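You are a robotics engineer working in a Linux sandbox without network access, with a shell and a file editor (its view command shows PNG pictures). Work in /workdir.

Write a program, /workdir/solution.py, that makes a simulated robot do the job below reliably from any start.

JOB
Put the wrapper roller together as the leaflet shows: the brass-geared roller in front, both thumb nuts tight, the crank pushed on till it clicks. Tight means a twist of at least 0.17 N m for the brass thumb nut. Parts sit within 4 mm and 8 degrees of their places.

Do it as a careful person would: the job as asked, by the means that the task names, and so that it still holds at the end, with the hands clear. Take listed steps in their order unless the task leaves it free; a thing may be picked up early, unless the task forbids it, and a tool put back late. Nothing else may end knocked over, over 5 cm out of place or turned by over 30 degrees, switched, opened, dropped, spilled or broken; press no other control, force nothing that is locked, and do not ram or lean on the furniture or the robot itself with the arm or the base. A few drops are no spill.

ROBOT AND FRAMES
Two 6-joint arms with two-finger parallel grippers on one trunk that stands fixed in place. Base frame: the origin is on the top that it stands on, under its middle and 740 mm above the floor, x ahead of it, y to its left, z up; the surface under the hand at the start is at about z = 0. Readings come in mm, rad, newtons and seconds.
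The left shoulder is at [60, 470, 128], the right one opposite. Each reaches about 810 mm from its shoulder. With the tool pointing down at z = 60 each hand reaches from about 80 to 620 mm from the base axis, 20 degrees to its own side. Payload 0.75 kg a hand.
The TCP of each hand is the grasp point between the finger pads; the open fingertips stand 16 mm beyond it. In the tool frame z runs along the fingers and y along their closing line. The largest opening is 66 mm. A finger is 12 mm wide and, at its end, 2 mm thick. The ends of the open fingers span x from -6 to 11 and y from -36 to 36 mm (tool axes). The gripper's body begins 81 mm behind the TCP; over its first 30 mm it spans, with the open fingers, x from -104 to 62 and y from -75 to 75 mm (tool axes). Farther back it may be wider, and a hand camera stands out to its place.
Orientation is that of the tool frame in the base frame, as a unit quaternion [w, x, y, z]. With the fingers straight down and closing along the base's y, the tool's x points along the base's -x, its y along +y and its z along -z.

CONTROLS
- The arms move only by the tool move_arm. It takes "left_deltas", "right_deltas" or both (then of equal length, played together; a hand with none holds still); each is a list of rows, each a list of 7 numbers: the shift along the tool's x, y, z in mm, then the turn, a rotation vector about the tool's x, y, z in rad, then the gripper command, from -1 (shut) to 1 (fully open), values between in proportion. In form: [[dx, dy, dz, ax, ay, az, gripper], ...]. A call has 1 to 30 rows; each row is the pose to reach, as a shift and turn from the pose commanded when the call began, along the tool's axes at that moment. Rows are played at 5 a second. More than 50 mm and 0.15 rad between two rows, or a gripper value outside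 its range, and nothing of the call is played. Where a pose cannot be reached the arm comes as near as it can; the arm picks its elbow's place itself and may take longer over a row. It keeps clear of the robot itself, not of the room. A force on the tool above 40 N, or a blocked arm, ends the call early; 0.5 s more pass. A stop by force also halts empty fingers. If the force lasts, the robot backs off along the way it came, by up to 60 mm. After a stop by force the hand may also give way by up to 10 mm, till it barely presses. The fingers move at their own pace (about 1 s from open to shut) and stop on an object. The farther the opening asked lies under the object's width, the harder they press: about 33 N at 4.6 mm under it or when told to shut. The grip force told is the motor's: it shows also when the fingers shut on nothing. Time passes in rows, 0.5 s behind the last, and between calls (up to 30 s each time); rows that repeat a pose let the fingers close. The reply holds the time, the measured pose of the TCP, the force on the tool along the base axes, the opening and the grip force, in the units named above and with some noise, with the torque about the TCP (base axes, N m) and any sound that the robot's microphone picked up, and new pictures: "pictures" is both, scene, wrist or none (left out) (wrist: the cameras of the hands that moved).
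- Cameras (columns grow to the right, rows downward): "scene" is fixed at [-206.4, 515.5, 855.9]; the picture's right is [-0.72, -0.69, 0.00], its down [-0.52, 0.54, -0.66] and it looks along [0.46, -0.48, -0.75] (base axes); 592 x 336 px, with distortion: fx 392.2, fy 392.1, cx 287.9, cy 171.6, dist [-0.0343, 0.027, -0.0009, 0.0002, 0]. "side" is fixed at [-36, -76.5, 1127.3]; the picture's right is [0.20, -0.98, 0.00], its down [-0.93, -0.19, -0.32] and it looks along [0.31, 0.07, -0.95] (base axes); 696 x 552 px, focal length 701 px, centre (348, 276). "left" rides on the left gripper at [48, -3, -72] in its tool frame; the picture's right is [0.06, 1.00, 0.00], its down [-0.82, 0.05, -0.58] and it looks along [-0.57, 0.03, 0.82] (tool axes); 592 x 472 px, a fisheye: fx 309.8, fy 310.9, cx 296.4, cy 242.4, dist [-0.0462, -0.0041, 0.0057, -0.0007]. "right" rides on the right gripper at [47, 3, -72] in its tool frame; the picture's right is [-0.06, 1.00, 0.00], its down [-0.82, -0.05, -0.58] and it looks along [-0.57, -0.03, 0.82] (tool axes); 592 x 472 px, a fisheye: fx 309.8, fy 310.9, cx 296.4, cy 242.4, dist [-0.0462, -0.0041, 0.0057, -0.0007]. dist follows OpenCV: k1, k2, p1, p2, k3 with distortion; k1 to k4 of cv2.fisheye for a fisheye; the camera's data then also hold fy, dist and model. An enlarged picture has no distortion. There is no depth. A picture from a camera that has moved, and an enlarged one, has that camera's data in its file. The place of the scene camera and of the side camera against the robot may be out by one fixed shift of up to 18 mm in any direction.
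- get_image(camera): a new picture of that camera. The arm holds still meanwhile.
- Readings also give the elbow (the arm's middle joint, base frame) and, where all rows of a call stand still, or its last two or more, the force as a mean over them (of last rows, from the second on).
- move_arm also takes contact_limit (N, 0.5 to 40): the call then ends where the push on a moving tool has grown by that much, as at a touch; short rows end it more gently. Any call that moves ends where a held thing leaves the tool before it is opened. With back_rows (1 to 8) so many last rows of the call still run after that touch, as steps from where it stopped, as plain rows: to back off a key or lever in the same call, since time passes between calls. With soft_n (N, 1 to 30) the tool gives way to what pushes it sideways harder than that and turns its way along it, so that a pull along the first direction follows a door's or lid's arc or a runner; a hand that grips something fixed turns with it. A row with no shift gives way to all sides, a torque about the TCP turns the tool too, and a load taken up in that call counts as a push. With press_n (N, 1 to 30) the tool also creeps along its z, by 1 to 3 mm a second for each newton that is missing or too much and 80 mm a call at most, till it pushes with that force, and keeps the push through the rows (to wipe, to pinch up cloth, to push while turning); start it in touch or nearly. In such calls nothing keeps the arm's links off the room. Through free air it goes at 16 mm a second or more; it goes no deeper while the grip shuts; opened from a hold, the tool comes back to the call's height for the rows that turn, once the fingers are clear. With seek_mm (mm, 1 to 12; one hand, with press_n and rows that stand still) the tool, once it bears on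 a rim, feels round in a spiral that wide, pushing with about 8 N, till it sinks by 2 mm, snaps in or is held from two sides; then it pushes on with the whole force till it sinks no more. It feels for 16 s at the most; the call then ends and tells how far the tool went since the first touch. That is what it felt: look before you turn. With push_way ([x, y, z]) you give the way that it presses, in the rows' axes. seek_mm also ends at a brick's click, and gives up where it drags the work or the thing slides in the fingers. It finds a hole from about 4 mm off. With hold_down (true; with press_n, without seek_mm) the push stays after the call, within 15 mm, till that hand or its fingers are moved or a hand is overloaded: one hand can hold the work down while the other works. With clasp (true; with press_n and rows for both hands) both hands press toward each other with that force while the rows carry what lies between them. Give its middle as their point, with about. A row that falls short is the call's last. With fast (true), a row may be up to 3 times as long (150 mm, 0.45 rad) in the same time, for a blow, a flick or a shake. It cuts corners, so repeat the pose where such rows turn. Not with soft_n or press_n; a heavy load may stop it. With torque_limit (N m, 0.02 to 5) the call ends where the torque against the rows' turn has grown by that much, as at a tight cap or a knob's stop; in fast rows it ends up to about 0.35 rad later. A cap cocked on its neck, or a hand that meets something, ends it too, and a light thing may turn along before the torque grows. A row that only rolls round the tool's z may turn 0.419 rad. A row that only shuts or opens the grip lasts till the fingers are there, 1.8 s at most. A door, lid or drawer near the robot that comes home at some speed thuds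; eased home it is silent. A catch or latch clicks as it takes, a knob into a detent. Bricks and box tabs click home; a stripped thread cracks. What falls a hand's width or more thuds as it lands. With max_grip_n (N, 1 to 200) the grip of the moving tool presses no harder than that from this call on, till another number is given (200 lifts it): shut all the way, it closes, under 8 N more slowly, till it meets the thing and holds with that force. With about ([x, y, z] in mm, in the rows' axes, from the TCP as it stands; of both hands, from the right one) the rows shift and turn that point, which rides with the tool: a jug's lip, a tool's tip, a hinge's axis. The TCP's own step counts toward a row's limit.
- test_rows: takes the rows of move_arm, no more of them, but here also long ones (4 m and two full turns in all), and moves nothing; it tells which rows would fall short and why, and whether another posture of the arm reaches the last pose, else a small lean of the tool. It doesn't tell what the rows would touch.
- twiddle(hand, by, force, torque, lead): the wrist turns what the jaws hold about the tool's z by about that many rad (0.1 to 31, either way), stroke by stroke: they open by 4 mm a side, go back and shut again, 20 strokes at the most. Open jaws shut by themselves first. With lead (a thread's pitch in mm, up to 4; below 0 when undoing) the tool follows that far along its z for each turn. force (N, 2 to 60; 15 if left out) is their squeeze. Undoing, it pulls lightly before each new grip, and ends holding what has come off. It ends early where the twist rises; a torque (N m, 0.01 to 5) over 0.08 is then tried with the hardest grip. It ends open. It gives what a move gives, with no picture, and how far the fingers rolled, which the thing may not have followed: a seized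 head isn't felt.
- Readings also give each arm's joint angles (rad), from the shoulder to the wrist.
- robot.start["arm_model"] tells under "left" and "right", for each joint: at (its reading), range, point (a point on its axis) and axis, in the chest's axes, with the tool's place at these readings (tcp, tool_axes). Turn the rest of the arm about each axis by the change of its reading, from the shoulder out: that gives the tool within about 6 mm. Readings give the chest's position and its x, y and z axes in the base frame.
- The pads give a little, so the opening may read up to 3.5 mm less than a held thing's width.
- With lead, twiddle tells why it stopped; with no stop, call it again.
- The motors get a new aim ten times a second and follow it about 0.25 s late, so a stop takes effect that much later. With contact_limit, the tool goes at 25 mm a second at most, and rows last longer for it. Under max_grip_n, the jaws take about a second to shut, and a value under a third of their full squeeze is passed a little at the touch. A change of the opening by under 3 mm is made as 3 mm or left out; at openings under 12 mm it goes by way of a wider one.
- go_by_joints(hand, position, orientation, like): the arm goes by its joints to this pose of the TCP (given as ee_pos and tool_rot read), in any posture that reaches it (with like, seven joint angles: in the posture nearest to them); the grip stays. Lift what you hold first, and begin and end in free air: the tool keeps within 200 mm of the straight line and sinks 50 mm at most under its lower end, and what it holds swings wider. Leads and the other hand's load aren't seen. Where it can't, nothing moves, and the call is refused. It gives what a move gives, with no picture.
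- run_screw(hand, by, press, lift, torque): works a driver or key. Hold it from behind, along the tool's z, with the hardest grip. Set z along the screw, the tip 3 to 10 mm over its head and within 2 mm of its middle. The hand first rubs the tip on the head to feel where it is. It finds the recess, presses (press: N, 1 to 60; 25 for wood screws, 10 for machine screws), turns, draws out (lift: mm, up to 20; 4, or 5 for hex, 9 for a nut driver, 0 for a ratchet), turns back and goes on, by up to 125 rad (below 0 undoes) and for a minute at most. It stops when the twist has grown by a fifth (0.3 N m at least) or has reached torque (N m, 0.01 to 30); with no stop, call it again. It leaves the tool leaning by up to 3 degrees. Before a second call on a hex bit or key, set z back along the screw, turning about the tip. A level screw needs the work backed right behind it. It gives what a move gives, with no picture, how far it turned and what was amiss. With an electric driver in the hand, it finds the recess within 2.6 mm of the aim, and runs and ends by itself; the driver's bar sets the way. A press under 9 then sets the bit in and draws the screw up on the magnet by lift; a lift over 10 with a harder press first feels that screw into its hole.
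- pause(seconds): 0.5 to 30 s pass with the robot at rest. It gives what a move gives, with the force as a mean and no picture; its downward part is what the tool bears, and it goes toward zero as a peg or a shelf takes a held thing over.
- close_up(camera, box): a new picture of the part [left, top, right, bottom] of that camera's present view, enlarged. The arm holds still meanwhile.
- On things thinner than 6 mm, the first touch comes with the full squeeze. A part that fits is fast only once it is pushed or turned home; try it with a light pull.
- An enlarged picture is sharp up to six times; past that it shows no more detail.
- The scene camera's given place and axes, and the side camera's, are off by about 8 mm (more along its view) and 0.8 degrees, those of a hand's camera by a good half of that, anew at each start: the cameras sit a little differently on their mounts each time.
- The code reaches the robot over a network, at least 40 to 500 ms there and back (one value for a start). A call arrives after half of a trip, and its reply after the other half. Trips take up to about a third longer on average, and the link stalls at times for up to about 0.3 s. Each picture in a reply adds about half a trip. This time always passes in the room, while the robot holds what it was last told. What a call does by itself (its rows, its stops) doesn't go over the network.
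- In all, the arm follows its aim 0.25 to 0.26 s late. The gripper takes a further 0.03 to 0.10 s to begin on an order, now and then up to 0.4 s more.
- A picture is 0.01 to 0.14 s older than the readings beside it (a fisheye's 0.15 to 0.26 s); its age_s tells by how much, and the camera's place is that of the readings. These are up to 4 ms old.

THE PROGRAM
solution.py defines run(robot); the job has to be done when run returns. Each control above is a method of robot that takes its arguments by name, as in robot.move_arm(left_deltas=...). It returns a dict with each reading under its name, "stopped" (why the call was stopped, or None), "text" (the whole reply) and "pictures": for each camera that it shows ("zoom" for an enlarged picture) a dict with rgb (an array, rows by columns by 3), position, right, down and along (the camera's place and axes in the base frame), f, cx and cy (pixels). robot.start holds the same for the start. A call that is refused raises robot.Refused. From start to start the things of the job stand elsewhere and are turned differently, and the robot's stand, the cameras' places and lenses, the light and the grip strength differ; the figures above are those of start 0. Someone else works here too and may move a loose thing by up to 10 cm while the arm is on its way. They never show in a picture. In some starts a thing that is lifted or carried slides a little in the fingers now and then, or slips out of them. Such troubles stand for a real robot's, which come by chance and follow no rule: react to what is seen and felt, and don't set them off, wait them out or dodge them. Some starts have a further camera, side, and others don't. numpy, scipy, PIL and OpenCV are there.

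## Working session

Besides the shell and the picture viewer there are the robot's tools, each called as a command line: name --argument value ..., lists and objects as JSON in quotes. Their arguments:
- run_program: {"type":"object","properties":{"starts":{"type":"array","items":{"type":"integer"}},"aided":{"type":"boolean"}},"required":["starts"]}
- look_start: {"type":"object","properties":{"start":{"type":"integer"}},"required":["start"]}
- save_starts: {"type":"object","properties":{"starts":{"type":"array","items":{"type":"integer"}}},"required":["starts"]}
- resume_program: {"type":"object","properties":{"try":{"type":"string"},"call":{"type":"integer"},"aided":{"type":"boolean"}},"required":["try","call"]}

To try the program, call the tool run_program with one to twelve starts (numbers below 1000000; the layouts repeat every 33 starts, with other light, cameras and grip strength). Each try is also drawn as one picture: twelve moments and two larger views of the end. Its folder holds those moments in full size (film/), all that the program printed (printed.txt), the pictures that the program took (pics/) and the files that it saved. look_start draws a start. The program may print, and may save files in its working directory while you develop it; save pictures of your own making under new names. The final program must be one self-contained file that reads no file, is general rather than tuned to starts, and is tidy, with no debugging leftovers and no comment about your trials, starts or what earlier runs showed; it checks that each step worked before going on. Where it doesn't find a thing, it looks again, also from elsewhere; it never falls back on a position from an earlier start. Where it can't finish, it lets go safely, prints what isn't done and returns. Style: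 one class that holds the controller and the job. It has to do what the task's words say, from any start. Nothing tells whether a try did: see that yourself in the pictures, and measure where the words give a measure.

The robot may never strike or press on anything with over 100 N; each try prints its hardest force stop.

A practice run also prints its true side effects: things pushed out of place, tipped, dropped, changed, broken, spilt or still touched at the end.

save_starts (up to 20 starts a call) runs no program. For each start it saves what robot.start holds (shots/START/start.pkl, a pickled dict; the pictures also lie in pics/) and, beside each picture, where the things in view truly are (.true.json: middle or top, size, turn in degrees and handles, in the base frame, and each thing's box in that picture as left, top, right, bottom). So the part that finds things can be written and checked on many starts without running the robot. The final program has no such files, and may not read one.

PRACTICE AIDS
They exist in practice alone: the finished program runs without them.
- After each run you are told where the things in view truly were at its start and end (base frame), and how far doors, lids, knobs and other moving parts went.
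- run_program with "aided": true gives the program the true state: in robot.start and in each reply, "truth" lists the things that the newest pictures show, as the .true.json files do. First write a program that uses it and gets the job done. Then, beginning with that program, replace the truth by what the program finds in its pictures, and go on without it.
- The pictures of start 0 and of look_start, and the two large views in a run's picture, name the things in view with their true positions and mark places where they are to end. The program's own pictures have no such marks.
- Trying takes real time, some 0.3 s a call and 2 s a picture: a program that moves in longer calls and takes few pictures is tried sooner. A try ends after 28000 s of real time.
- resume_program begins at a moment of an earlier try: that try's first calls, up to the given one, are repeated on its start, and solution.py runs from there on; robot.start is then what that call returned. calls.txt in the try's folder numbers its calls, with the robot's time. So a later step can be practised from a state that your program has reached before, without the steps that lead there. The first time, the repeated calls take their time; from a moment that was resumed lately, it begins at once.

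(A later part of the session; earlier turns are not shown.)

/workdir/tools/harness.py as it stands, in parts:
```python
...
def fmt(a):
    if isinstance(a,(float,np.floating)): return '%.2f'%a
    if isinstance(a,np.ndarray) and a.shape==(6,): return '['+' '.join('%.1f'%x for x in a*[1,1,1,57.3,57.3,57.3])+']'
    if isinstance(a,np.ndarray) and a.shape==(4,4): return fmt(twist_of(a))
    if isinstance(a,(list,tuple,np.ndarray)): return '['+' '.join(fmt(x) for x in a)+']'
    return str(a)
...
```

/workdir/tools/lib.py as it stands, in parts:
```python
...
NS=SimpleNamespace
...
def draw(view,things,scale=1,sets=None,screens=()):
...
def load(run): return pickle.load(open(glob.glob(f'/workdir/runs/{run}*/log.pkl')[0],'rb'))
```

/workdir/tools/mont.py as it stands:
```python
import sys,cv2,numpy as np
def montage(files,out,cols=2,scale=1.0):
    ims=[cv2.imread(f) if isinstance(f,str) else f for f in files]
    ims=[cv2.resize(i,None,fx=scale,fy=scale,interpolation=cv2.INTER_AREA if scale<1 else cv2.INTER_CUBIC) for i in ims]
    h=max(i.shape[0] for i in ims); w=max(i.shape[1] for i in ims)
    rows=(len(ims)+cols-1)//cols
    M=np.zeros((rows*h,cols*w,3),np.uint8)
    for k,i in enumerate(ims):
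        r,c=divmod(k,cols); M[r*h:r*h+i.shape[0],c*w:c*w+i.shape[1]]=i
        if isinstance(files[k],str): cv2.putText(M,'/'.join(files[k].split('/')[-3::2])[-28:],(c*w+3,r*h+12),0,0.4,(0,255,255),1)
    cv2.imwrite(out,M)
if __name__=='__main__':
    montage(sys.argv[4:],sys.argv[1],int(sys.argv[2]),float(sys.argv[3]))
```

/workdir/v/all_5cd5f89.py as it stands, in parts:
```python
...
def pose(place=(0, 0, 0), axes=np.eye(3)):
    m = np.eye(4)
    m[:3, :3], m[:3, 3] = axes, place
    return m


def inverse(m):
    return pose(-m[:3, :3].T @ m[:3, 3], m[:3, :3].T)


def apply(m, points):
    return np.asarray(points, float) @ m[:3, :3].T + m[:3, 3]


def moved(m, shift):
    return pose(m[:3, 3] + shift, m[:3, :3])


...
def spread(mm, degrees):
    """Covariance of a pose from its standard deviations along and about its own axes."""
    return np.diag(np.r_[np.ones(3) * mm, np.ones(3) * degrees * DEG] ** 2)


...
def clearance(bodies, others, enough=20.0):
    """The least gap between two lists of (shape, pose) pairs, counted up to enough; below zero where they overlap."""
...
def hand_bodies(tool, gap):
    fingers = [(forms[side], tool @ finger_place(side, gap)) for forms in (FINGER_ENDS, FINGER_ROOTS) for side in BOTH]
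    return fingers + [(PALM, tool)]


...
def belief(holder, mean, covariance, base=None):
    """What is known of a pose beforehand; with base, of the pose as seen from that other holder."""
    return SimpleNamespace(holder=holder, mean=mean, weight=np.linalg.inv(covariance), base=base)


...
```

```bash
cd /workdir; cat src/f_plan.py src/g_handle.py; cat tools/harness.py tools/lib.py tools/show.py tools/plantest.py tools/offline.py tools/truth.py; cat /tmp/main_dev.py; cat solution.py
```

```text
    # ------------------------------------------------------------ choosing a hand, a hold and a way

    def access(self, arm, hold, place, route, obstacles, play):
        """The cost of having a part in this hold at place, coming or going by route, and the opening to use there.

        play lists by how much the fingers might open, the best first."""
        tool = place @ hold.tool
        stops = [tool @ pose(-Z * BACK * share) for share in (0, 0.4, 1)] + [moved(tool, shift) for shift in route]
        postures = [readings_for(arm, stop) for stop in stops]
        if any(q is None for q in postures):
            return np.inf, None
        cost = max(strain(q) for q in postures)
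        own_foot = FIXTURES[1 + HANDS.index(arm.hand)]
        if clearance(link_bodies(arm.hand, postures[0]), [body for body in obstacles if body is not own_foot]) < 10:
            return np.inf, None
        best = np.inf, None
        for rank, extra in enumerate(play):
            opening, room = min(hold.width + extra, WIDEST), 5.0
            for k, stop in enumerate(stops):
                bodies = hand_bodies(stop, opening if k < 3 else hold.width)
                room = min(clearance(bodies, obstacles, room), *(lowest(*body) for body in bodies))
                if room < 0.4:
                    break
            else:
                best = min(best, (cost + 0.4 * rank + (5 - room) ** 2 / 12, opening), key=lambda one: one[0])
                if room > 3:
                    break
        return best

    def seat_targets(self, sort):
        """The free seats of a sort, in every way round that the part can sit there."""
        taken = [thing.seat[:3, 3] for thing in self.things if thing.seat is not None]
        route = sort.route @ self.frame.pose[:3, :3].T
        return [SimpleNamespace(seat=seat @ flip, place=self.frame.pose @ seat @ flip, route=route, drop=sort.drop,
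                                cost=rank / 2, leads_on=lambda: True)
                for rank, seat in enumerate(sort.seats) for flip in sort.turns
                if all(np.linalg.norm(seat[:3, 3] - other) > 12 for other in taken)]

    def delivery(self, arm, hold, targets, obstacles, limit=np.inf):
        """The cheapest way to leave a part held so at one of the targets; None if none is cheaper than limit."""
        best = None
        for target in targets:
            way = -unit(target.route[-1])
            for drop in range(0, target.drop + 1, 3):
                if target.cost + drop / 12 >= limit:
                    break
                cost, opening = self.access(arm, hold, moved(target.place, -way * drop), target.route + way * drop,
                                            obstacles, (14, 8, 5))
                if cost + target.cost + drop / 12 < limit and target.leads_on():
                    limit = cost + target.cost + drop / 12
                    best = SimpleNamespace(target=target, drop=drop, opening=opening, cost=limit)
        return best

    def spot_targets(self, thing, obstacles):
        """Free places on the board where a part can be put down so that a hand can take it on to a seat."""
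        def can_take(place, options):
            return any(self.access(arm, hold, place, [LIFT * Z], obstacles, (24, 16))[0] < 3 for _, arm, hold in options)

        sort, seats = thing.sort, self.seat_targets(thing.sort)
        onward = [(arm, hold, self.delivery(arm, hold, seats, obstacles)) for arm in self.arms for hold in sort.holds]
        onward = [(arm, hold, hold.cost + leave.cost) for arm, hold, leave in onward if leave]
        others = [body for body in obstacles if body[0] is not BOARD]
        targets = []
        for (x, y), rest, yaw in itertools.product(SPOTS, sort.rests, range(0, 360, 30)):
            place = self.board.pose @ pose((x, y, BOARD_TOP), turn(Z * yaw * DEG)) @ rest
            under = ground(self.board, apply(place, sort.form.corners))
            place = moved(place, Z * (under.max() - BOARD_TOP))
            room = clearance([(sort.bulk, place)], others, 30)
            if under.min() < under.max() or room < 10:
                continue
            options = []
            for arm, hold, cost in onward:
                tool = place @ hold.tool
                q = readings_for(arm, tool @ pose(-Z * BACK)) if tool[2, 2] < -0.5 else None
                options += [] if q is None else [(cost + strain(q), arm, hold)]
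            if options:
                options.sort(key=lambda option: option[0])
                leads_on = functools.cache(functools.partial(can_take, place, options[:3]))
                targets.append(SimpleNamespace(seat=None, place=place, route=np.array([20 * Z]), drop=0,
                                               cost=options[0][0] + (30 - room) / 10, leads_on=leads_on))
        return sorted(targets, key=lambda target: target.cost)

    def choose(self, thing, targets, obstacles):
        """The best hand and hold for taking a part to one of the targets; None if there is none."""
        best, limit = None, np.inf
        for hold, arm in itertools.product(sorted(thing.sort.holds, key=lambda one: one.cost), self.arms):
            if hold.cost >= limit:
                break
            cost, opening = self.access(arm, hold, thing.pose, [LIFT * Z], obstacles, (24, 16, 10))
            leave = self.delivery(arm, hold, targets, obstacles, limit - hold.cost - cost) if opening else None
            if leave:
                limit = hold.cost + cost + leave.cost
                best = SimpleNamespace(arm=arm, hold=hold, opening=opening, leave=leave, cost=limit)
        return best

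    def plan(self, thing):
        """How to take a part to its seat, or else to a place from which it can go on."""
        obstacles = self.obstacles([thing])
        best = self.choose(thing, self.seat_targets(thing.sort), obstacles)
        return best or self.choose(thing, self.spot_targets(thing, obstacles), obstacles)

    # ------------------------------------------------------------ handling a part

    def refit(self, view, thing, starts, doubt):
        """Fits a part alone from one start after another, till its outline is found; keeps the best."""
        screens, tried = [self.frame] + [other for other in self.things if other is not thing], []
        for start in starts:
            thing.pose = start
            fit([view], [thing], [belief(thing, start, doubt)], (24, 12, 5, 3), screens)
            tried.append((thing.support, thing.pose))
            if thing.support > 0.75:
                break
        thing.support, thing.pose = max(tried, key=lambda one: one[0])

    def inspect(self, arm, thing):
        """Looks at a part that isn't in the hand; False if it isn't about where it was thought to be."""
        view, before = self.look(arm), thing.pose
        self.study(view, learn=False)
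        if lowest(thing.form, before) < BOARD_TOP + 4:
            mean, doubt = resting(thing.form, before, self.board)
        else:
            mean, doubt = before, spread(2.5, 3)
        self.refit(view, thing, [moved(mean, shift) for shift in (0 * Z, 6 * X, -6 * X, 6 * Y, -6 * Y)], doubt)
        self.study(view, [thing], [belief(thing, mean, doubt)], (5, 3), start=view.carrier.pose)
        if thing.support < 0.5:
            thing.pose = before
        return thing.support >= 0.5

    def check_hold(self, arm):
        """Looks how the part sits in the fingers, and where the hand is."""
        view, thing, to_part = self.look(arm), arm.held, adjoint(inverse(arm.hold))
        doubt = to_part @ HOLD_DOUBT @ to_part.T
        self.refit(view, thing, [view.carrier.pose @ step(slide) @ arm.hold for slide in SLIDES], doubt)
        if thing.support < 0.45:
            self.snap(view, [thing], view.carrier.pose)  # DEV
            self.lose(arm)
        self.study(view, [thing], [belief(thing, arm.hold, doubt, view.carrier)], (10, 5, 3))
        self.log('  hold', twist_of(inverse(view.carrier.pose) @ thing.pose @ inverse(arm.hold)), arm.gap)  # DEV
        arm.hold = inverse(view.carrier.pose) @ thing.pose

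    def forget(self, thing):
        self.things = [other for other in self.things if other is not thing]

    def lose(self, arm):
        thing, arm.held = arm.held, None
        self.forget(thing)
        raise RuntimeError(f'the {thing.sort.name} is not in the fingers')

    def hover(self, arm, tool, thing):
        """The farthest of some poses behind a tool pose that is in reach and clear."""
        obstacles = self.obstacles([thing])
        for back in (55, 42):
            q = readings_for(arm, tool @ pose(-Z * back))
            if q is not None and self.room_for(arm, q, obstacles) > 8:
                return tool @ pose(-Z * back)
        return tool @ pose(-Z * BACK)

    def take(self, thing, plan):
        """Picks a part up; False if a close look shows it so far off that it needs a new plan."""
        arm, hold, before = plan.arm, plan.hold, thing.pose
        self.park(self.other(arm))
        arm.opening = plan.opening
        self.travel(arm, self.reach(arm, self.hover(arm, thing.pose @ hold.tool, thing)))
        if not self.inspect(arm, thing):
            self.forget(thing)
            raise RuntimeError(f'the {thing.sort.name} is not where it was')
        self.log('  seen', twist_of(inverse(before) @ thing.pose))  # DEV
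        if apart(before, thing.pose) > 7:
            return False
        tool = thing.pose @ hold.tool
        self.settle(arm, tool @ pose(-Z * 24), tool[:3, 2], 1.3)
        self.line(arm, tool, 0.3)
        self.log('  at grasp', twist_of(inverse(tool) @ self.tool(arm)))  # DEV
        self.set_fingers(arm, 0)
        self.log('  shut', twist_of(inverse(tool) @ self.tool(arm)), arm.gap)  # DEV
        if abs(arm.gap - hold.width + 1) > 5:
            raise RuntimeError(f'the fingers did not shut on the {thing.sort.name}')
        reached = inverse(tool) @ self.tool(arm)
        arm.held, arm.width = thing, hold.width
        arm.hold = inverse(hold.tool @ step(twist_of(reached) * (1, 0, 1, 0, 1, 0)))
        self.line(arm, moved(tool, LIFT * Z), 0.3, learn=0.7)
        self.check_hold(arm)
        return True

    def tool_for(self, arm, target, offset):
        """The tool's pose with the part that it holds at an offset from a target."""
        place = target.place if target.seat is None else self.frame.pose @ target.seat
        return moved(place, offset) @ inverse(arm.hold)

    def align(self, arm, target, offset, way):
        """Brings the held part to an offset from a target, by sight."""
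        form = arm.held.form
        for _ in range(3):
            self.check_hold(arm)
            tool, points = self.tool_for(arm, target, offset), apply(arm.hold, 0.7 * box(*zip(form.low, form.high)))
            far = apart(self.tool(arm), tool)
            off = self.settle(arm, tool, way, arm.held.sort.slack, points)
            self.log('  align', far, off)  # DEV
            if far < 3:
                break

    def advance(self, arm, tool, way, stride=6.0):
        """Goes on in short steps while the hand follows; tells how far short of the pose it stays."""
        start = true_tool(arm, arm.goal)
        count = int(apart(start, tool) / stride) + 1
        for k in range(count):
            aim = between(start, tool, (k + 1) / count)
            self.line(arm, aim)
            self.log('    step', (tool[:3, 3] - aim[:3, 3]) @ way, self.tool(arm)[:3, 3] - aim[:3, 3], self.reply[arm.hand + '_ft_force'])  # DEV
            if (aim[:3, 3] - self.tool(arm)[:3, 3]) @ way > 4.5:
                break
        return (tool[:3, 3] - self.tool(arm)[:3, 3]) @ way

    def release(self, arm, opening):
        """Opens the fingers, draws them off the part and returns it."""
        thing, tool = arm.held, self.tool(arm)
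        thing.pose, arm.held = tool @ arm.hold, None
        if apart(true_tool(arm, arm.goal), tool) > 1.5:
            self.follow(arm, [arm.q])
        self.set_fingers(arm, opening)
        self.line(arm, self.hover(arm, tool, thing), 0.3)
        return thing

    def deliver(self, arm, leave):
        """Takes the held part to a target and lets go of it there."""
        target, way = leave.target, -unit(leave.target.route[-1])
        self.park(self.other(arm))
        self.travel(arm, self.reach(arm, self.tool_for(arm, target, target.route[0])))
        for k, offset in enumerate(target.route):
            if k and self.advance(arm, self.tool_for(arm, target, offset), way, 12) > 5:
                raise RuntimeError(f'the {arm.held.sort.name} was held up on its way')
            self.align(arm, target, offset, way)
        short = self.advance(arm, self.tool_for(arm, target, -way * (leave.drop or -1)), way)
        self.log('  short', short)  # DEV
        if short > 4:
            raise RuntimeError(f'the {arm.held.sort.name} did not go in')
        thing = self.release(arm, leave.opening)
        thing.pose = target.place if target.seat is None else self.frame.pose @ target.seat
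        self.set_fingers(arm, WIDEST)
        self.inspect(arm, thing)
        self.log('  left at', thing.sort.name, thing.support, inverse(self.frame.pose) @ thing.pose)  # DEV
        if target.seat is not None:
            thing.seat = inverse(self.frame.pose) @ thing.pose

    def mount(self, sort):
        """Takes one more part of a sort to its seat."""
        thing = next(thing for thing in self.things if thing.sort is sort and thing.seat is None)
        for _ in range(6):
            plan = self.plan(thing)
            self.log('PLAN', sort.name, plan.arm.hand, plan.cost, 'open', plan.opening, 'to', plan.leave.target.place, plan.leave.drop, plan.leave.opening)  # DEV
            if self.take(thing, plan):
                self.mark('held ' + sort.name)  # DEV
                self.deliver(plan.arm, plan.leave)
                self.mark('left ' + sort.name)  # DEV
            if thing.seat is not None:
                return
"""dev harness: logs, checkpoints"""
import sys,time,pickle,traceback
sys.path.insert(0,'/workdir/tools')
import lib
from lib import *
def fmt(a):
    if isinstance(a,(float,np.floating)): return '%.2f'%a
    if isinstance(a,np.ndarray) and a.shape==(6,): return '['+' '.join('%.1f'%x for x in a*[1,1,1,57.3,57.3,57.3])+']'
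    if isinstance(a,np.ndarray) and a.shape==(4,4): return fmt(twist_of(a))
    if isinstance(a,(list,tuple,np.ndarray)): return '['+' '.join(fmt(x) for x in a)+']'
    return str(a)
class Spy:
    def __init__(s,robot): s.r=robot; s.n=0; s.pics=0; s.truth=robot.start.get('truth'); s.start=robot.start; s.Refused=robot.Refused; s.time=0; s.last=None
    def __getattr__(s,name):
        f=getattr(s.r,name)
        def call(**kw):
            s.n+=1; r=f(**kw); s.time=r.get('time_s',s.time); s.last=r
            if r.get('pictures'): s.pics+=1
            if r.get('truth'): s.truth=r['truth']
            return r
        return call
class Dev(WrapperRollerJob):
    def __init__(s,robot):
        s.out=open('log.txt','w',buffering=1); s.traces=[]; s.snaps=[]; s.t0=time.time()
        super().__init__(Spy(robot))
    def log(s,*a): print('%4d %4.0f'%(s.robot.n,s.robot.time),*map(fmt,a),file=s.out)
    def trace(s,arm,learn): s.traces.append(dict(n=s.robot.n,hand=arm.hand,goal=arm.goal,q=arm.q,cmd=arm.command,learn=learn,sag=arm.sag,ways=arm.ways,held=arm.held.sort.name if arm.held else None,force=s.reply[arm.hand+'_ft_force']))
    def look(s,arm):
        v=super().look(arm); v.n=s.robot.n; v.truth=s.robot.truth; cv2.imwrite('look%04d.png'%v.n,v.rgb[...,::-1]); return v
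    def snap(s,view,things,expected):
        th=[s.frame,s.board,*things]
        s.log('  study',view.carrier.arm.hand[0],'d',twist_of(inverse(expected)@view.carrier.pose),' '.join('%s:%.2f/%d'%(t.sort.name[:5] if hasattr(t,'sort') else 'fb'[t is s.board],getattr(t,'support',0),getattr(t,'count',0)) for t in th))
        s.snaps.append(dict(n=view.n,view={k:v for k,v in vars(view).items() if k not in('rgb','soft','blinds','carrier','shows')},carrier=view.carrier.pose,q=view.carrier.q,gap=view.carrier.gap,hand=view.carrier.arm.hand,expected=expected,
            things=[(t.sort.name if hasattr(t,'sort') else 'board',t.pose) for t in th],screens=[(t.sort.name,t.pose) for t in s.things if not any(t is o for o in things)]))
    def mark(s,name):
        s.log('MARK',name)
        def th(t): return dict(sort=t.sort.name,pose=t.pose,seat=t.seat,**{k:v for k,v in vars(t).items() if k in('tight','done')})
        idx=lambda t:None if t is None else [k for k,o in enumerate(s.things) if o is t][0]
        st=dict(things=[th(t) for t in s.things],frame=s.frame.pose,board=s.board.pose,arms=[{**vars(a),'held':idx(a.held)} for a in s.arms],n=s.robot.n,time=s.robot.time,name=name)
        pickle.dump(st,open('mark_%04d.pkl'%s.robot.n,'wb'))
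    def resume(s):
        """restores the state saved at the moment robot.start is from"""
        st0=s.robot.start
        if st0['time_s']<1: return False
        for f in sorted(glob.glob('/workdir/runs/*/mark_*.pkl'))[::-1]:
            st=pickle.load(open(f,'rb'))
            if abs(st['time']-st0['time_s'])<0.6 and all(np.abs(a['read'][:3,3]-st0[a['hand']+'_ee_pos']).max()<1.5 for a in st['arms']): break
        else: raise Exception('no mark for %s'%st0['time_s'])
        K={k.name:k for k in LEAFLET_ORDER}
        s.things=[NS(**{**t,'sort':K[t['sort']],'form':K[t['sort']].form}) for t in st['things']]
        s.frame=NS(form=FRAME,pose=st['frame'],support=0,count=0); s.board=NS(form=BOARD,pose=st['board'],support=0,count=0)
        s.arms=[NS(**{**a,'held':None if a['held'] is None else s.things[a['held']]}) for a in st['arms']]
        s.robot.n=st['n']; s.robot.time=st['time']; s.note(st0); s.log('resumed',f,st['name']); return True
    def save(s):
        pickle.dump(dict(traces=s.traces,snaps=s.snaps),open('dev.pkl','wb'))
        print('calls',s.robot.n,'pics',s.robot.pics,'real %.0f cpu %.0f'%(time.time()-s.t0,time.process_time()))
"""loads the source pieces into one namespace"""
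import glob,pickle,sys,os,time
_src=''.join(open(_f).read() for _f in sorted(glob.glob('/workdir/src/*.py')))
_name='/workdir/v/all_%x.py'%(hash(len(_src))^__import__('zlib').crc32(_src.encode()))
if not os.path.exists(_name): open(_name,'w').write(_src)
exec(compile(_src,_name,'exec'))
sys.path.insert(0,'/workdir/tools')
from mont import montage
NS=SimpleNamespace
np.set_printoptions(precision=2,suppress=True,linewidth=200)
def q2R(q): return Rotation.from_quat([q[1],q[2],q[3],q[0]]).as_matrix()
def draw(view,things,scale=1,sets=None,screens=()):
    im=cv2.resize(view.rgb[...,::-1].copy(),None,fx=scale,fy=scale,interpolation=cv2.INTER_CUBIC)
    for t in things:
        e=visible_edges(view,t,[o for o in (*things,*screens) if o is not t],4/scale)
        if not len(e.index): continue
        find_edges(e,3); ok=np.max((np.abs(e.offset)<1+np.hypot(.5,.25*view.f/e.distance)[:,None])*e.weight,axis=1)>.15
        for p,o in zip(pixels(view,e.rays@camera_of(view)[:3,:3]),ok):
            x,y=np.round((p+.5)*scale-.5).astype(int); im[y:y+1+(scale<1.5)*0+1,x:x+2]=(255,255,0) if o else (255,0,255)
    return im
def load(run): return pickle.load(open(glob.glob(f'/workdir/runs/{run}*/log.pkl')[0],'rb'))
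"""show.py run n1 n2 ... : overlays of the last study of those looks"""
import sys; sys.path.insert(0,'/workdir/tools')
from lib import *
def snapview(d,s):
    rgb=cv2.imread(f'{d}/look%04d.png'%s['n'])[...,::-1].copy()
    v=NS(**s['view']); v.rgb=rgb; v.soft=cv2.GaussianBlur(rgb.astype(np.float32),(0,0),0.7); v.carrier=NS(pose=s['carrier']); v.shows=None
    v.blinds=hand_bodies(pose(),s['gap']+2)[:4]+[(RAIL,pose())]
    K={k.name:k.form for k in LEAFLET_ORDER}
    th=[NS(form=K.get(n,FRAME if k==0 else BOARD),pose=p) for k,(n,p) in enumerate(s['things'])]
    return v,th,[NS(form=K[n],pose=p) for n,p in s['screens']]
if __name__=='__main__':
    d=glob.glob('/workdir/runs/%s*'%sys.argv[1])[0]; S=pickle.load(open(d+'/dev.pkl','rb'))['snaps']
    sc=float(os.environ.get('SC',1)); ims=[]
    for n in map(int,sys.argv[2:]):
        s=[x for x in S if x['n']==n][-1]; v,th,scr=snapview(d,s)
        im=draw(v,th,sc,screens=scr); cv2.putText(im,str(n),(5,20),0,.7,(0,255,255),2); ims.append(im)
    montage(ims,'/workdir/v/m.png',min(len(ims),int(os.environ.get('COLS',3))),1)
import sys; sys.path.insert(0,'/workdir/tools')
from offline import *
def world(s):
    j=Off.__new__(Off); j.things=[]; j.verbose=False
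    j.arms=[NS(hand=hand,error=np.zeros(24),q=None,opening=WIDEST,held=None,hold=None) for hand in HANDS]
    T=TR.things(s); fr=[t for t in T if 'frame' in t['name']][0]
    o=np.array(fr['centre'])-(0,14,77); j.frame=NS(form=FRAME,pose=pose(o)); j.board=NS(form=BOARD,pose=pose(o))
    K={'pan':PAN,'bar':BAR,'drive':DRIVE,'idler':IDLER,'block':BLOCK,'nut':NUT,'guard':GUARD,'hopper':HOPPER,'crank':CRANK}
    for t in T:
        k=[v for n,v in K.items() if n in t['name'].split()]
        if not k: continue
        k=k[0]; R=turn(Z*(t['yaw']+90)*DEG)
        if k in(DRIVE,IDLER): R=np.eye(3)
        elif k is CRANK: R=turn(-Y*90*DEG)
        elif t['tilt']>60: R=R@turn((Y if k is BAR else X)*90*DEG)
        P=pose(np.array(t['centre'])-R@k.form.centre,R)
        j.things.append(NS(sort=k,form=k.form,pose=P,seat=None,tilt=t['tilt']))
    return j
if __name__=='__main__':
  for s in map(int,sys.argv[1:]):
    j=world(s); out=[]; t0=time.time()
    for sort in LEAFLET_ORDER:
        for th in [t for t in j.things if t.sort is sort]:
            txt=sort.name[:4]+':'
            for leg in range(3):
                p=j.plan(th)
                if not p: txt+='FAIL'; break
                tl=p.leave.target.place@p.hold.tool
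                txt+='%s%.1f/%d%s '%(p.arm.hand[0],p.cost,np.degrees(np.arccos(-tl[2,2])),'d%d'%p.leave.drop if p.leave.drop else '')
                th.pose=p.leave.target.place; th.seat=p.leave.target.seat
                if th.seat is not None: break
            if th.seat is None: th.seat=j.seat_targets(sort)[0].seat; th.pose=j.frame.pose@th.seat
            out.append(txt.strip())
    print(s,j.frame.pose[:2,3].astype(int),' | '.join(out),'%.0fs'%(time.time()-t0),flush=True)
from lib import *
import truth as TR
from harness import fmt
class Off(WrapperRollerJob):
    def __init__(s,run):
        s.things=[]; s.board=s.frame=None; s.verbose=True
        s.arms=[SimpleNamespace(hand=hand,error=np.zeros(24),doubt=FIRST_DOUBT.copy(),q=None,opening=WIDEST,held=None,hold=None,mount=None) for hand in HANDS]
        s.views=[]
        for k,d in enumerate(pickle.load(open(f'/workdir/runs/{run}/views.pkl','rb'))):
            if d['gap']<60: continue
            arm=s.arms[HANDS.index(d['hand'])]; v=NS(**d['view']); v.soft=cv2.GaussianBlur(v.rgb.astype(np.float32),(0,0),0.7)
            v.carrier=NS(pose=true_tool(arm,d['q']),arm=arm,q=d['q'],gap=d['gap']); v.shows=None; v.n=k
            v.blinds=hand_bodies(pose(),d['gap']+2)[:4]+[(RAIL,pose())]; s.views.append(v)
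    def log(s,*a):
        if s.verbose: print(*map(fmt,a))
    def snap(s,view,things,expected):
        s.log('  study',view.carrier.arm.hand[0],'d',twist_of(inverse(expected)@view.carrier.pose),' '.join('%s:%.2f/%d'%(t.sort.name[:5] if hasattr(t,'sort') else 'fb'[t is s.board],t.support,t.count) for t in [s.frame,s.board,*things]))
import json,glob
def things(s):
    out={}
    for c in ['side','scene','left','right']:
        try: d=json.load(open(f'/workdir/shots/{s}/pics/000_{c}.true.json'))
        except FileNotFoundError: continue
        for t in d['things']:
            out[(t['name'],tuple(t['centre']))]=t
    return list(out.values())
import sys; sys.path.insert(0,'/workdir/tools')
from harness import *
def run(robot):
    j=Dev(robot)
    try:
        if not j.resume():
            for arm in j.arms: j.synchronise(arm)
            for arm in j.arms: j.park(arm)
            j.get_bearings(); j.mark('bearings')
        for sort in (PAN,BAR,IDLER,DRIVE,BLOCK):
            while sum(t.sort is sort and t.seat is not None for t in j.things)<len(sort.seats): j.mount(sort)
    except Exception: j.log(traceback.format_exc()[-900:])
    finally: j.save()
import sys; sys.path.insert(0,'/workdir/tools')
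from harness import *
def run(robot):
    j=Dev(robot); data=[]
    try:
        for arm in j.arms: j.synchronise(arm)
        for arm in j.arms: j.park(arm)
        j.get_bearings(); j.mark('bearings')
        rng=np.random.default_rng(0)
        for arm in j.arms:
            j.park(j.other(arm)); side=-SIGN[arm.hand]; k=0
            while k<18:
                axes=pointing(side*rng.uniform(-100,10),rng.uniform(-10,90),rng.uniform(-170,170))
                eye=apply(j.frame.pose,(0,0,80))-rng.uniform(200,300)*axes@unit((-0.36+rng.uniform(-.2,.2),rng.uniform(-.15,.15),0.93))
                q=readings_for(arm,pose(eye-axes@(48,0,-72),axes))
                if q is None or j.room_for(arm,q,j.obstacles())<19.9 or lowest(PALM,true_tool(arm,q))<70: continue
                try: j.travel(arm,q,19)
                except RuntimeError as e: j.log(e); continue
                k+=1; v=j.look(arm); c=v.carrier; P=c.pose
                fit([v],[j.frame,j.board],[belief(c,P,spread(8,3))],(40,25,12,5,3),j.things)
                j.log(arm.hand,arm.q.round(2).tolist(),inverse(P)@c.pose,j.frame.support,j.frame.count)
                data.append(dict(hand=arm.hand,q=c.q,T=c.pose,cov=c.covariance,support=j.frame.support,ways=arm.ways,cmd=arm.command))
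        L,R=j.arms; ims=[]; j.park(R)
        j.travel(L,j.reach(L,pose((300,130,180),pointing(0))))
        j.travel(R,j.reach(R,pose((330,-130,250),pointing(90,45))))
        v=j.look(R)
        pickle.dump((v.rgb,camera_of(v),{k:getattr(v,k) for k in('f','fy','cx','cy','dist','model')},j.tool(L),L.gap),open('side0.pkl','wb'))
    except Exception: j.log(traceback.format_exc()[-900:])
    finally: j.save(); pickle.dump(data,open('cal.pkl','wb'))
```

```bash
cd /workdir; cat /tmp/t5.py; ls runs/020_start5 | head -80; ls runs/018_start5; cat runs/018_start5/log.txt | tail -40
```

```text
import sys; sys.path.insert(0,'/workdir/tools')
from lib import *
from harness import fmt
st=pickle.load(open('runs/018_start5/mark_0025.pkl','rb')); ims=[]
for roll in (0,90):
    rgb,cam,k,T,gap=pickle.load(open('runs/019_start5/side%d.pkl'%roll,'rb'))
    c=NS(pose=cam); v=NS(rgb=rgb,soft=cv2.GaussianBlur(rgb.astype(np.float32),(0,0),0.7),carrier=c,mount=pose(),blinds=[],shows=None,**k)
    fr=NS(form=FRAME,pose=st['frame']); bo=NS(form=BOARD,pose=st['board'])
    fit([v],[fr,bo],[belief(c,cam,spread(10,4))],(40,25,12,5,3)); print(fmt(inverse(cam)@c.pose),fr.support)
    ims.append(draw(v,[fr]+[NS(form=f,pose=p) for f,p in hand_bodies(T,gap)],2))
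montage(ims,'/workdir/v/m.png',2,.8)
for a in st['arms']: print(a['error'][:6]*57.3,fmt(a['error'][6:12]),fmt(a['error'][12:18]),np.sqrt(np.diag(a['doubt']))[:6]*57.3)
cal.pkl
calls.txt
dev.pkl
film
film.png
log.txt
look0007.png
look0010.png
look0013.png
look0016.png
look0020.png
look0023.png
look0026.png
look0029.png
look0032.png
look0035.png
look0039.png
look0043.png
look0048.png
look0053.png
look0056.png
look0059.png
look0062.png
look0067.png
look0072.png
look0076.png
look0079.png
look0082.png
look0085.png
look0089.png
look0093.png
look0097.png
look0100.png
look0103.png
look0108.png
look0112.png
look0115.png
look0118.png
look0121.png
look0124.png
look0128.png
look0132.png
look0136.png
look0139.png
look0143.png
look0146.png
look0149.png
look0153.png
look0157.png
look0160.png
look0164.png
look0168.png
look0174.png
mark_0035.pkl
pics
printed.txt
side0.pkl
solution.py
calls.txt
dev.pkl
film
film.png
log.txt
look0006.png
look0008.png
look0010.png
look0012.png
look0015.png
look0017.png
look0019.png
look0021.png
look0023.png
look0025.png
look0029.png
look0034.png
look0038.png
look0042.png
look0056.png
look0058.png
mark_0025.pkl
mark_0034.pkl
pics
printed.txt
solution.py
  32   59   shut [1.5 -0.0 -3.4 -0.3 0.2 -0.1] 2.50
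  34   60   study l d [0.5 -0.4 0.6 -0.3 0.1 0.3] f:0.65/43 b:0.81/23 pan:0.95/133
  34   60   hold [-0.4 0.5 2.2 0.3 1.1 -0.9] 2.10
  34   60 MARK held pan
  38   77   study l d [1.0 2.9 -0.6 0.6 2.0 0.3] f:0.83/69 b:0.93/58 pan:0.98/137
  38   77   hold [-1.6 -0.8 0.5 0.4 -0.5 1.2] 2.10
  41   81   align 7.94 1.11
  42   81   study l d [0.1 -0.2 0.2 0.1 0.1 -0.1] f:0.08/65 b:0.93/58 pan:0.97/137
  42   81   hold [-1.9 0.6 -0.5 0.0 0.8 0.9] 2.10
  46   87   align 2.68 0.69
  47   88     step 88.88 [0.02 -0.42 -0.16] [9.80 -13.80 1.40]
  48   89     step 77.77 [0.18 0.06 -1.19] [5.90 -9.30 0.60]
  49   90     step 66.66 [0.41 0.39 -3.58] [2.20 -3.90 1.00]
  50   91     step 55.55 [-0.03 0.62 1.45] [1.20 -1.60 1.00]
  51   92     step 44.44 [-0.34 0.26 0.78] [1.10 -2.50 1.80]
  52   93     step 33.33 [-1.05 -0.53 1.67] [0.60 -0.80 2.00]
  53   94     step 22.22 [-0.61 -0.14 1.82] [0.30 -0.30 1.70]
  54   94     step 11.11 [-1.00 -0.13 2.30] [0.90 -0.40 1.80]
  55   95     step -0.00 [-0.33 -0.02 1.54] [0.30 0.80 2.40]
  56   95   study l d [-0.5 0.6 -1.2 0.4 0.7 -0.1] f:0.95/93 b:0.96/97 pan:0.97/139
  56   95   hold [1.5 -0.8 -0.4 -0.7 -0.7 -1.0] 2.10
  57   97   align 3.48 0.87
  58   97   study l d [-0.0 -0.2 -0.0 0.1 0.1 -0.0] f:0.95/89 b:0.95/95 pan:0.97/139
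  58   97   hold [0.0 -0.0 -0.0 -0.0 -0.0 -0.0] 2.10
  59   98   align 1.21 0.66
  60   99     step 8.66 [0.53 0.07 1.08] [1.80 -0.60 5.50]
  61  100     step 4.33 [0.77 -0.27 4.14] [0.20 -2.00 6.90]
  62  101     step 0.00 [0.95 -0.47 8.17] [1.10 -1.70 13.10]
  62  101   short 8.17
  62  101 Traceback (most recent call last):
  File "solution.py", line 11, in run
    while sum(t.sort is sort and t.seat is not None for t in j.things)<len(sort.seats): j.mount(sort)
                                                                                        ~~~~~~~^^^^^^
  File "/workdir/v/all_94f778f3.py", line 1449, in mount
    self.deliver(plan.arm, plan.leave)
    ~~~~~~~~~~~~^^^^^^^^^^^^^^^^^^^^^^
  File "/workdir/v/all_94f778f3.py", line 1432, in deliver
    raise RuntimeError(f'the {arm.held.sort.name} did not go in')
RuntimeError: the pan did not go in
```

```bash
cd /workdir; cat > /tmp/t6.py <<'E'
import sys; sys.path.insert(0,'/workdir/tools')
from lib import *
from harness import fmt
ims=[]
for run in ('020_start5','020_start12'):
    st=pickle.load(open(f'runs/{run}/mark_0035.pkl','rb')) if os.path.exists(f'runs/{run}/mark_0035.pkl') else pickle.load(open(glob.glob(f'runs/{run}/mark_*.pkl')[0],'rb'))
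    rgb,cam,k,T,gap=pickle.load(open(f'runs/{run}/side0.pkl','rb'))
    c=NS(pose=cam); v=NS(rgb=rgb,soft=cv2.GaussianBlur(rgb.astype(np.float32),(0,0),0.7),carrier=c,mount=pose(),blinds=[],shows=None,**k)
    fr=NS(form=FRAME,pose=st['frame']); bo=NS(form=BOARD,pose=st['board'])
    fit([v],[fr,bo],[belief(c,cam,spread(10,4))],(40,25,12,5,3)); print(fmt(inverse(cam)@c.pose),fr.support)
    ims.append(draw(v,[fr]+[NS(form=f,pose=p) for f,p in hand_bodies(T,gap)],2))
montage(ims,'/workdir/v/m.png',2,.8)
E
python3 /tmp/t6.py
```

```text
[-3.4 -4.6 -2.6 0.4 0.5 -0.3] 0.8874463647395581
[-2.9 -2.5 -1.6 0.5 0.4 -0.3] 0.8887200649413798
```

View /workdir/v/m.png

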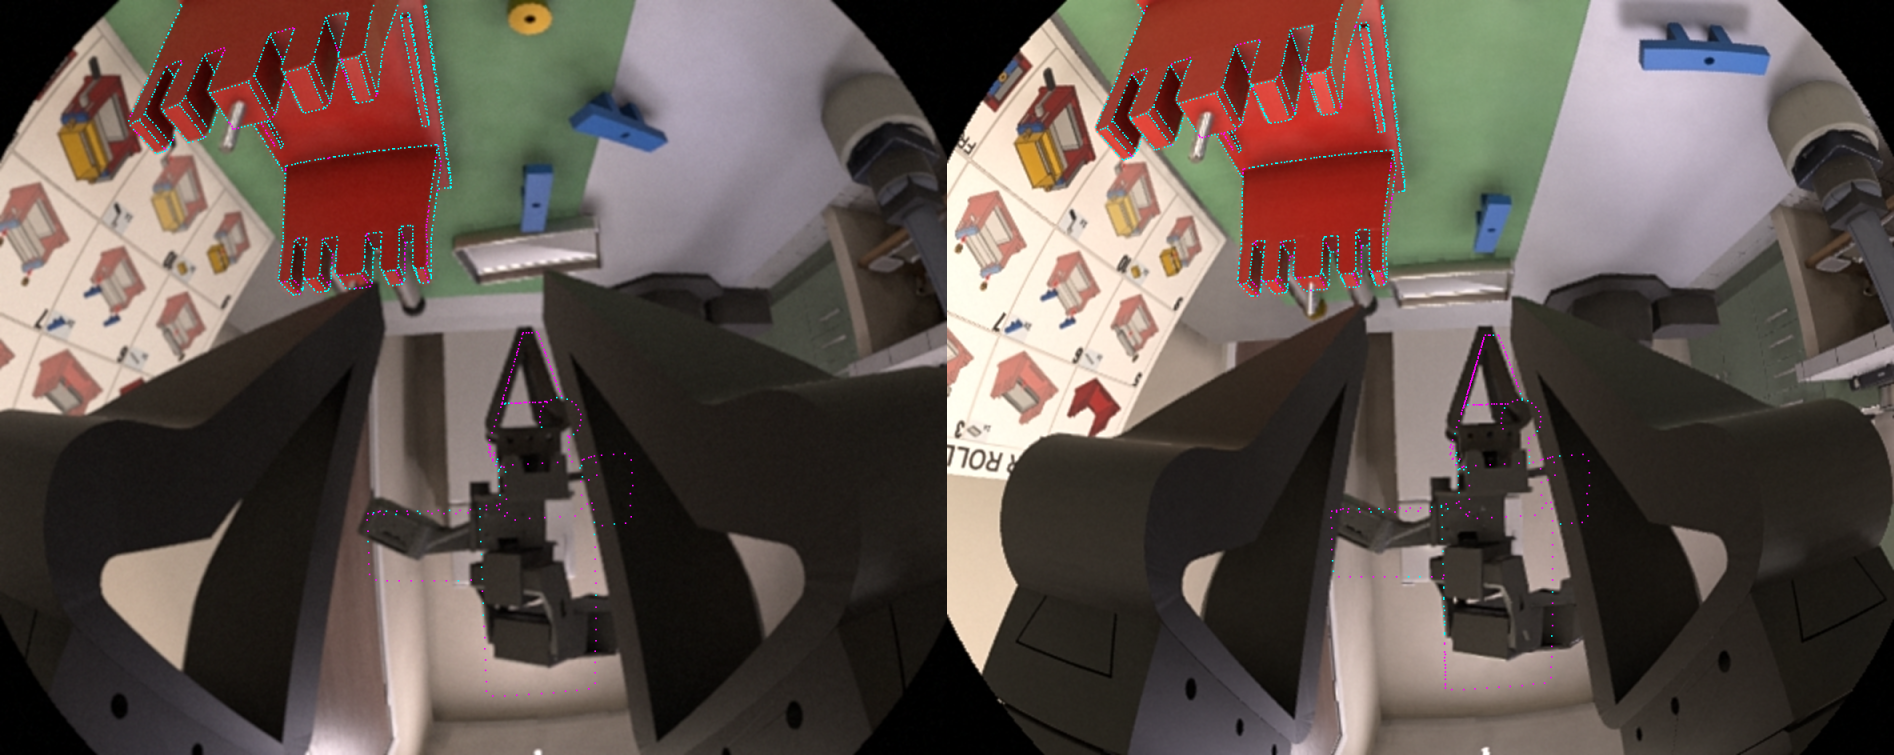

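```bash
cd /workdir; head -40 runs/018_start5/log.txt | tail -18; ls runs/018_start5/film; cat runs/018_start5/printed.txt | tail; cat > /tmp/t7.py <<'E'
import sys; sys.path.insert(0,'/workdir/tools')
from lib import *
from harness import fmt
D=pickle.load(open('runs/018_start5/dev.pkl','rb'))
s=D['snaps'][-1]; fr=s['things'][0][1]; T=inverse(fr)@s['carrier']; print(T); print(inverse(fr)@s['things'][2][1])
T=moved(T,-Z*5)
for k,(f,p) in enumerate(hand_bodies(T,2.1)): print(k,clearance([(f,p)],[(FRAME,pose())]))
print(apply(inverse(T),[(49,78,121),(49,102,121),(49,-78,121),(49,-102,121),(0,90,146),(0,-90,146)]))
E
python3 /tmp/t7.py
```

```text
  25   33   study l d [-0.5 -0.2 0.1 0.0 0.1 0.1] f:0.92/57 b:0.47/138
  25   33   study r d [-0.3 1.3 0.2 0.0 0.0 -0.1] f:0.86/39 b:0.94/137
  25   33   study l d [-0.5 0.3 -0.5 -0.0 0.0 -0.0] f:0.93/107 b:0.55/118
  25   33   study r d [-0.5 -0.6 0.2 -0.0 -0.0 -0.0] f:0.95/108 b:0.64/139
  25   33   candidate hopper 0.69 0.70 560 0.64 [194.1 -318.9 4.4 1.7 -4.0 34.8]
  25   33   candidate hopper 0.62 0.45 595 0.41 [192.8 -323.3 49.0 -51.5 165.9 7.8]
  25   33   candidate hopper 0.25 0.15 611 0.10 [167.3 -337.7 54.0 -52.1 167.2 3.0]
  25   33   candidate hopper 0.20 0.17 771 0.12 [208.0 -283.1 19.9 -17.3 1.4 123.4]
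  25   33   candidate block 0.82 0.66 218 0.61 [272.5 148.9 9.8 -0.2 -0.3 89.7]
  25   33   candidate block 0.67 0.98 218 0.89 [220.0 52.0 3.6 -18.4 6.9 143.4]
  25   33   candidate block 0.38 0.25 247 0.23 [290.6 145.2 20.5 67.9 -69.8 -68.7]
  25   33   candidate block 0.37 0.25 249 0.22 [252.9 148.2 17.8 69.4 69.3 69.0]
  25   33   candidate block 0.36 0.16 255 0.11 [290.6 171.6 19.8 67.9 -70.2 -68.2]
  25   33   candidate block 0.34 0.59 211 0.55 [271.9 139.7 38.5 127.3 127.1 0.2]
  25   33   candidate block 0.33 0.59 240 0.50 [225.8 73.8 35.9 107.5 -44.4 -7.5]
  25   33   candidate drive roller 0.47 0.68 400 0.50 [482.6 287.2 26.3 0.9 -0.1 0.0]
  25   33   candidate drive roller 0.23 0.49 356 0.12 [510.1 -313.7 21.9 39.2 3.4 -175.7]
  25   33   candidate drive roller 0.22 0.46 278 0.05 [539.1 -135.3 24.7 -6.2 1.5 -12.2]
00_0s.png
01_7s.png
02_20s.png
03_28s.png
04_48s.png
05_53s.png
06_68s.png
07_73s.png
08_84s.png
09_90s.png
10_101s.png
11_101s.png
calls 62 pics 16 real 120 cpu 16
[[  0.01  -1.     0.   -48.3 ]
 [ -0.98  -0.01  -0.17   2.79]
 [  0.17  -0.    -0.98  57.06]
 [  0.     0.     0.     1.  ]]
[[ 1.   -0.01 -0.    1.23]
 [ 0.01  1.    0.01 -0.02]
 [ 0.   -0.01  1.   30.31]
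 [ 0.    0.    0.    1.  ]]
0 12.550212861950879
1 12.550212861950879
2 20.0
3 20.0
4 14.83624302147129
[[ -61.36  -98.02  -80.65]
 [ -84.99  -98.22  -84.81]
 [  92.28  -96.73  -53.62]
 [ 115.91  -96.54  -49.46]
 [ -69.23  -49.16 -107.49]
 [ 108.04  -47.67  -76.3 ]]
```

View /workdir/runs/018_start5/film.png

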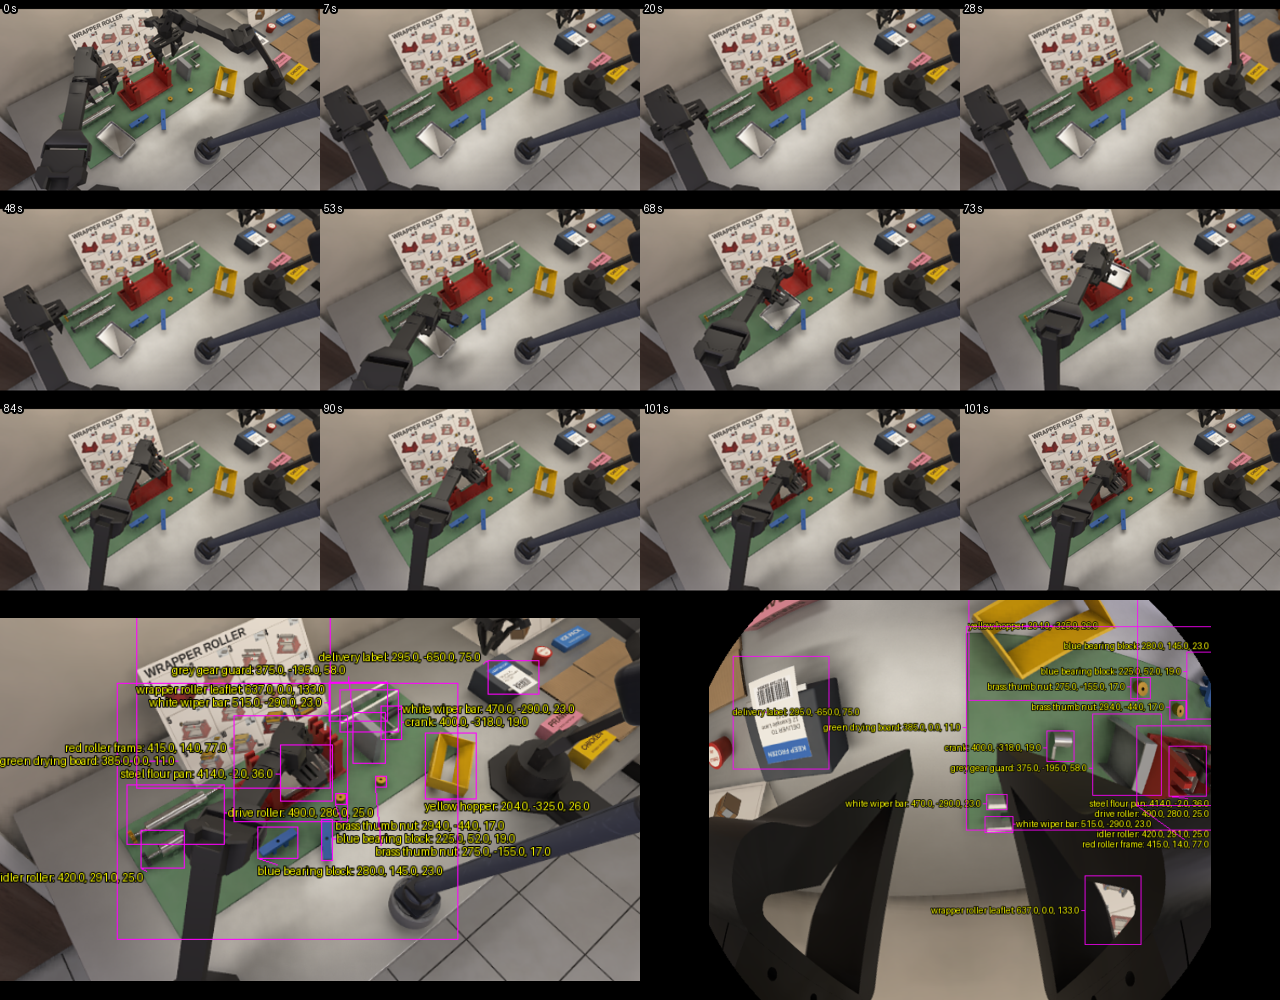

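```bash
cd /workdir; python3 -c "
import json
d=json.load(open('shots/5/pics/000_side.true.json')) if __import__('os').path.exists('shots/5/pics/000_side.true.json') else json.load(open('shots/5/pics/000_scene.true.json'))
print(d.keys())
for t in d['things']: print({k:v for k,v in t.items() if k not in('box',)})
for k in d:
  if k!='things': print(k,d[k])
"; SC=1.5 COLS=2 python3 tools/show.py 018 56 58; cp v/m.png v/m1.png
```

```text
dict_keys(['time_s', 'things'])
{'name': 'steel flour pan', 'centre': [274.0, 270.0, 18.0], 'size': [152.0, 100.0, 20.0], 'yaw': -166.0, 'tilt': 0, 'foot_top_z': [8.0, 28.0], 'handles': [[263.0, 317.0, 22.0]]}
{'name': 'white wiper bar', 'centre': [515.0, -290.0, 23.0], 'size': [204.0, 8.0, 30.0], 'yaw': -90.0, 'tilt': 0, 'foot_top_z': [8.0, 38.0]}
{'name': 'drive roller', 'centre': [490.0, 281.0, 25.0], 'size': [30.0, 30.0, 239.0], 'yaw': 0.0, 'tilt': 90, 'foot_top_z': [8.0, 42.0]}
{'name': 'blue bearing block', 'centre': [280.0, 145.0, 23.0], 'size': [20.0, 92.0, 29.0], 'yaw': 0.0, 'tilt': 0, 'foot_top_z': [8.0, 37.0]}
{'name': 'white wiper bar', 'centre': [470.0, -290.0, 23.0], 'size': [204.0, 8.0, 30.0], 'yaw': -90.0, 'tilt': 0, 'foot_top_z': [8.0, 38.0]}
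{'name': 'idler roller', 'centre': [420.0, 292.0, 25.0], 'size': [30.0, 30.0, 217.0], 'yaw': 0.0, 'tilt': 90, 'foot_top_z': [8.0, 42.0]}
{'name': 'blue bearing block', 'centre': [225.0, 52.0, 19.0], 'size': [20.0, 92.0, 29.0], 'yaw': 55.0, 'tilt': 15, 'foot_top_z': [-7.0, 45.0]}
{'name': 'yellow hopper', 'centre': [204.0, -325.0, 26.0], 'size': [153.0, 94.0, 44.0], 'yaw': -55.0, 'tilt': 5, 'foot_top_z': [0.0, 52.0], 'handles': [[247.0, -387.0, 40.0]]}
{'name': 'grey gear guard', 'centre': [375.0, -195.0, 58.0], 'size': [24.0, 84.0, 100.0], 'yaw': -90.0, 'tilt': 0, 'foot_top_z': [8.0, 108.0]}
{'name': 'brass thumb nut', 'centre': [294.0, -44.0, 17.0], 'size': [24.0, 22.0, 18.0], 'yaw': 3.0, 'tilt': 0, 'foot_top_z': [8.0, 26.0]}
{'name': 'brass thumb nut', 'centre': [275.0, -155.0, 17.0], 'size': [24.0, 22.0, 18.0], 'yaw': -90.0, 'tilt': 0, 'foot_top_z': [8.0, 26.0]}
{'name': 'crank', 'centre': [400.0, -317.0, 19.0], 'size': [78.0, 22.0, 85.0], 'yaw': 0.0, 'tilt': 90, 'foot_top_z': [8.0, 30.0]}
{'name': 'red roller frame', 'centre': [415.0, 14.0, 77.0], 'size': [248.0, 130.0, 138.0], 'yaw': -90.0, 'tilt': 0, 'foot_top_z': [8.0, 146.0]}
{'name': 'green drying board', 'centre': [385.0, 0.0, 11.0], 'size': [840.0, 310.0, 22.0], 'yaw': -90.0, 'tilt': 0, 'foot_top_z': [0.0, 22.0]}
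{'name': 'wrapper roller leaflet', 'centre': [637.0, 0.0, 133.0], 'size': [420.0, 193.0, 265.0], 'yaw': -90.0, 'tilt': 0, 'foot_top_z': [0.0, 265.0]}
time_s 0.0
```

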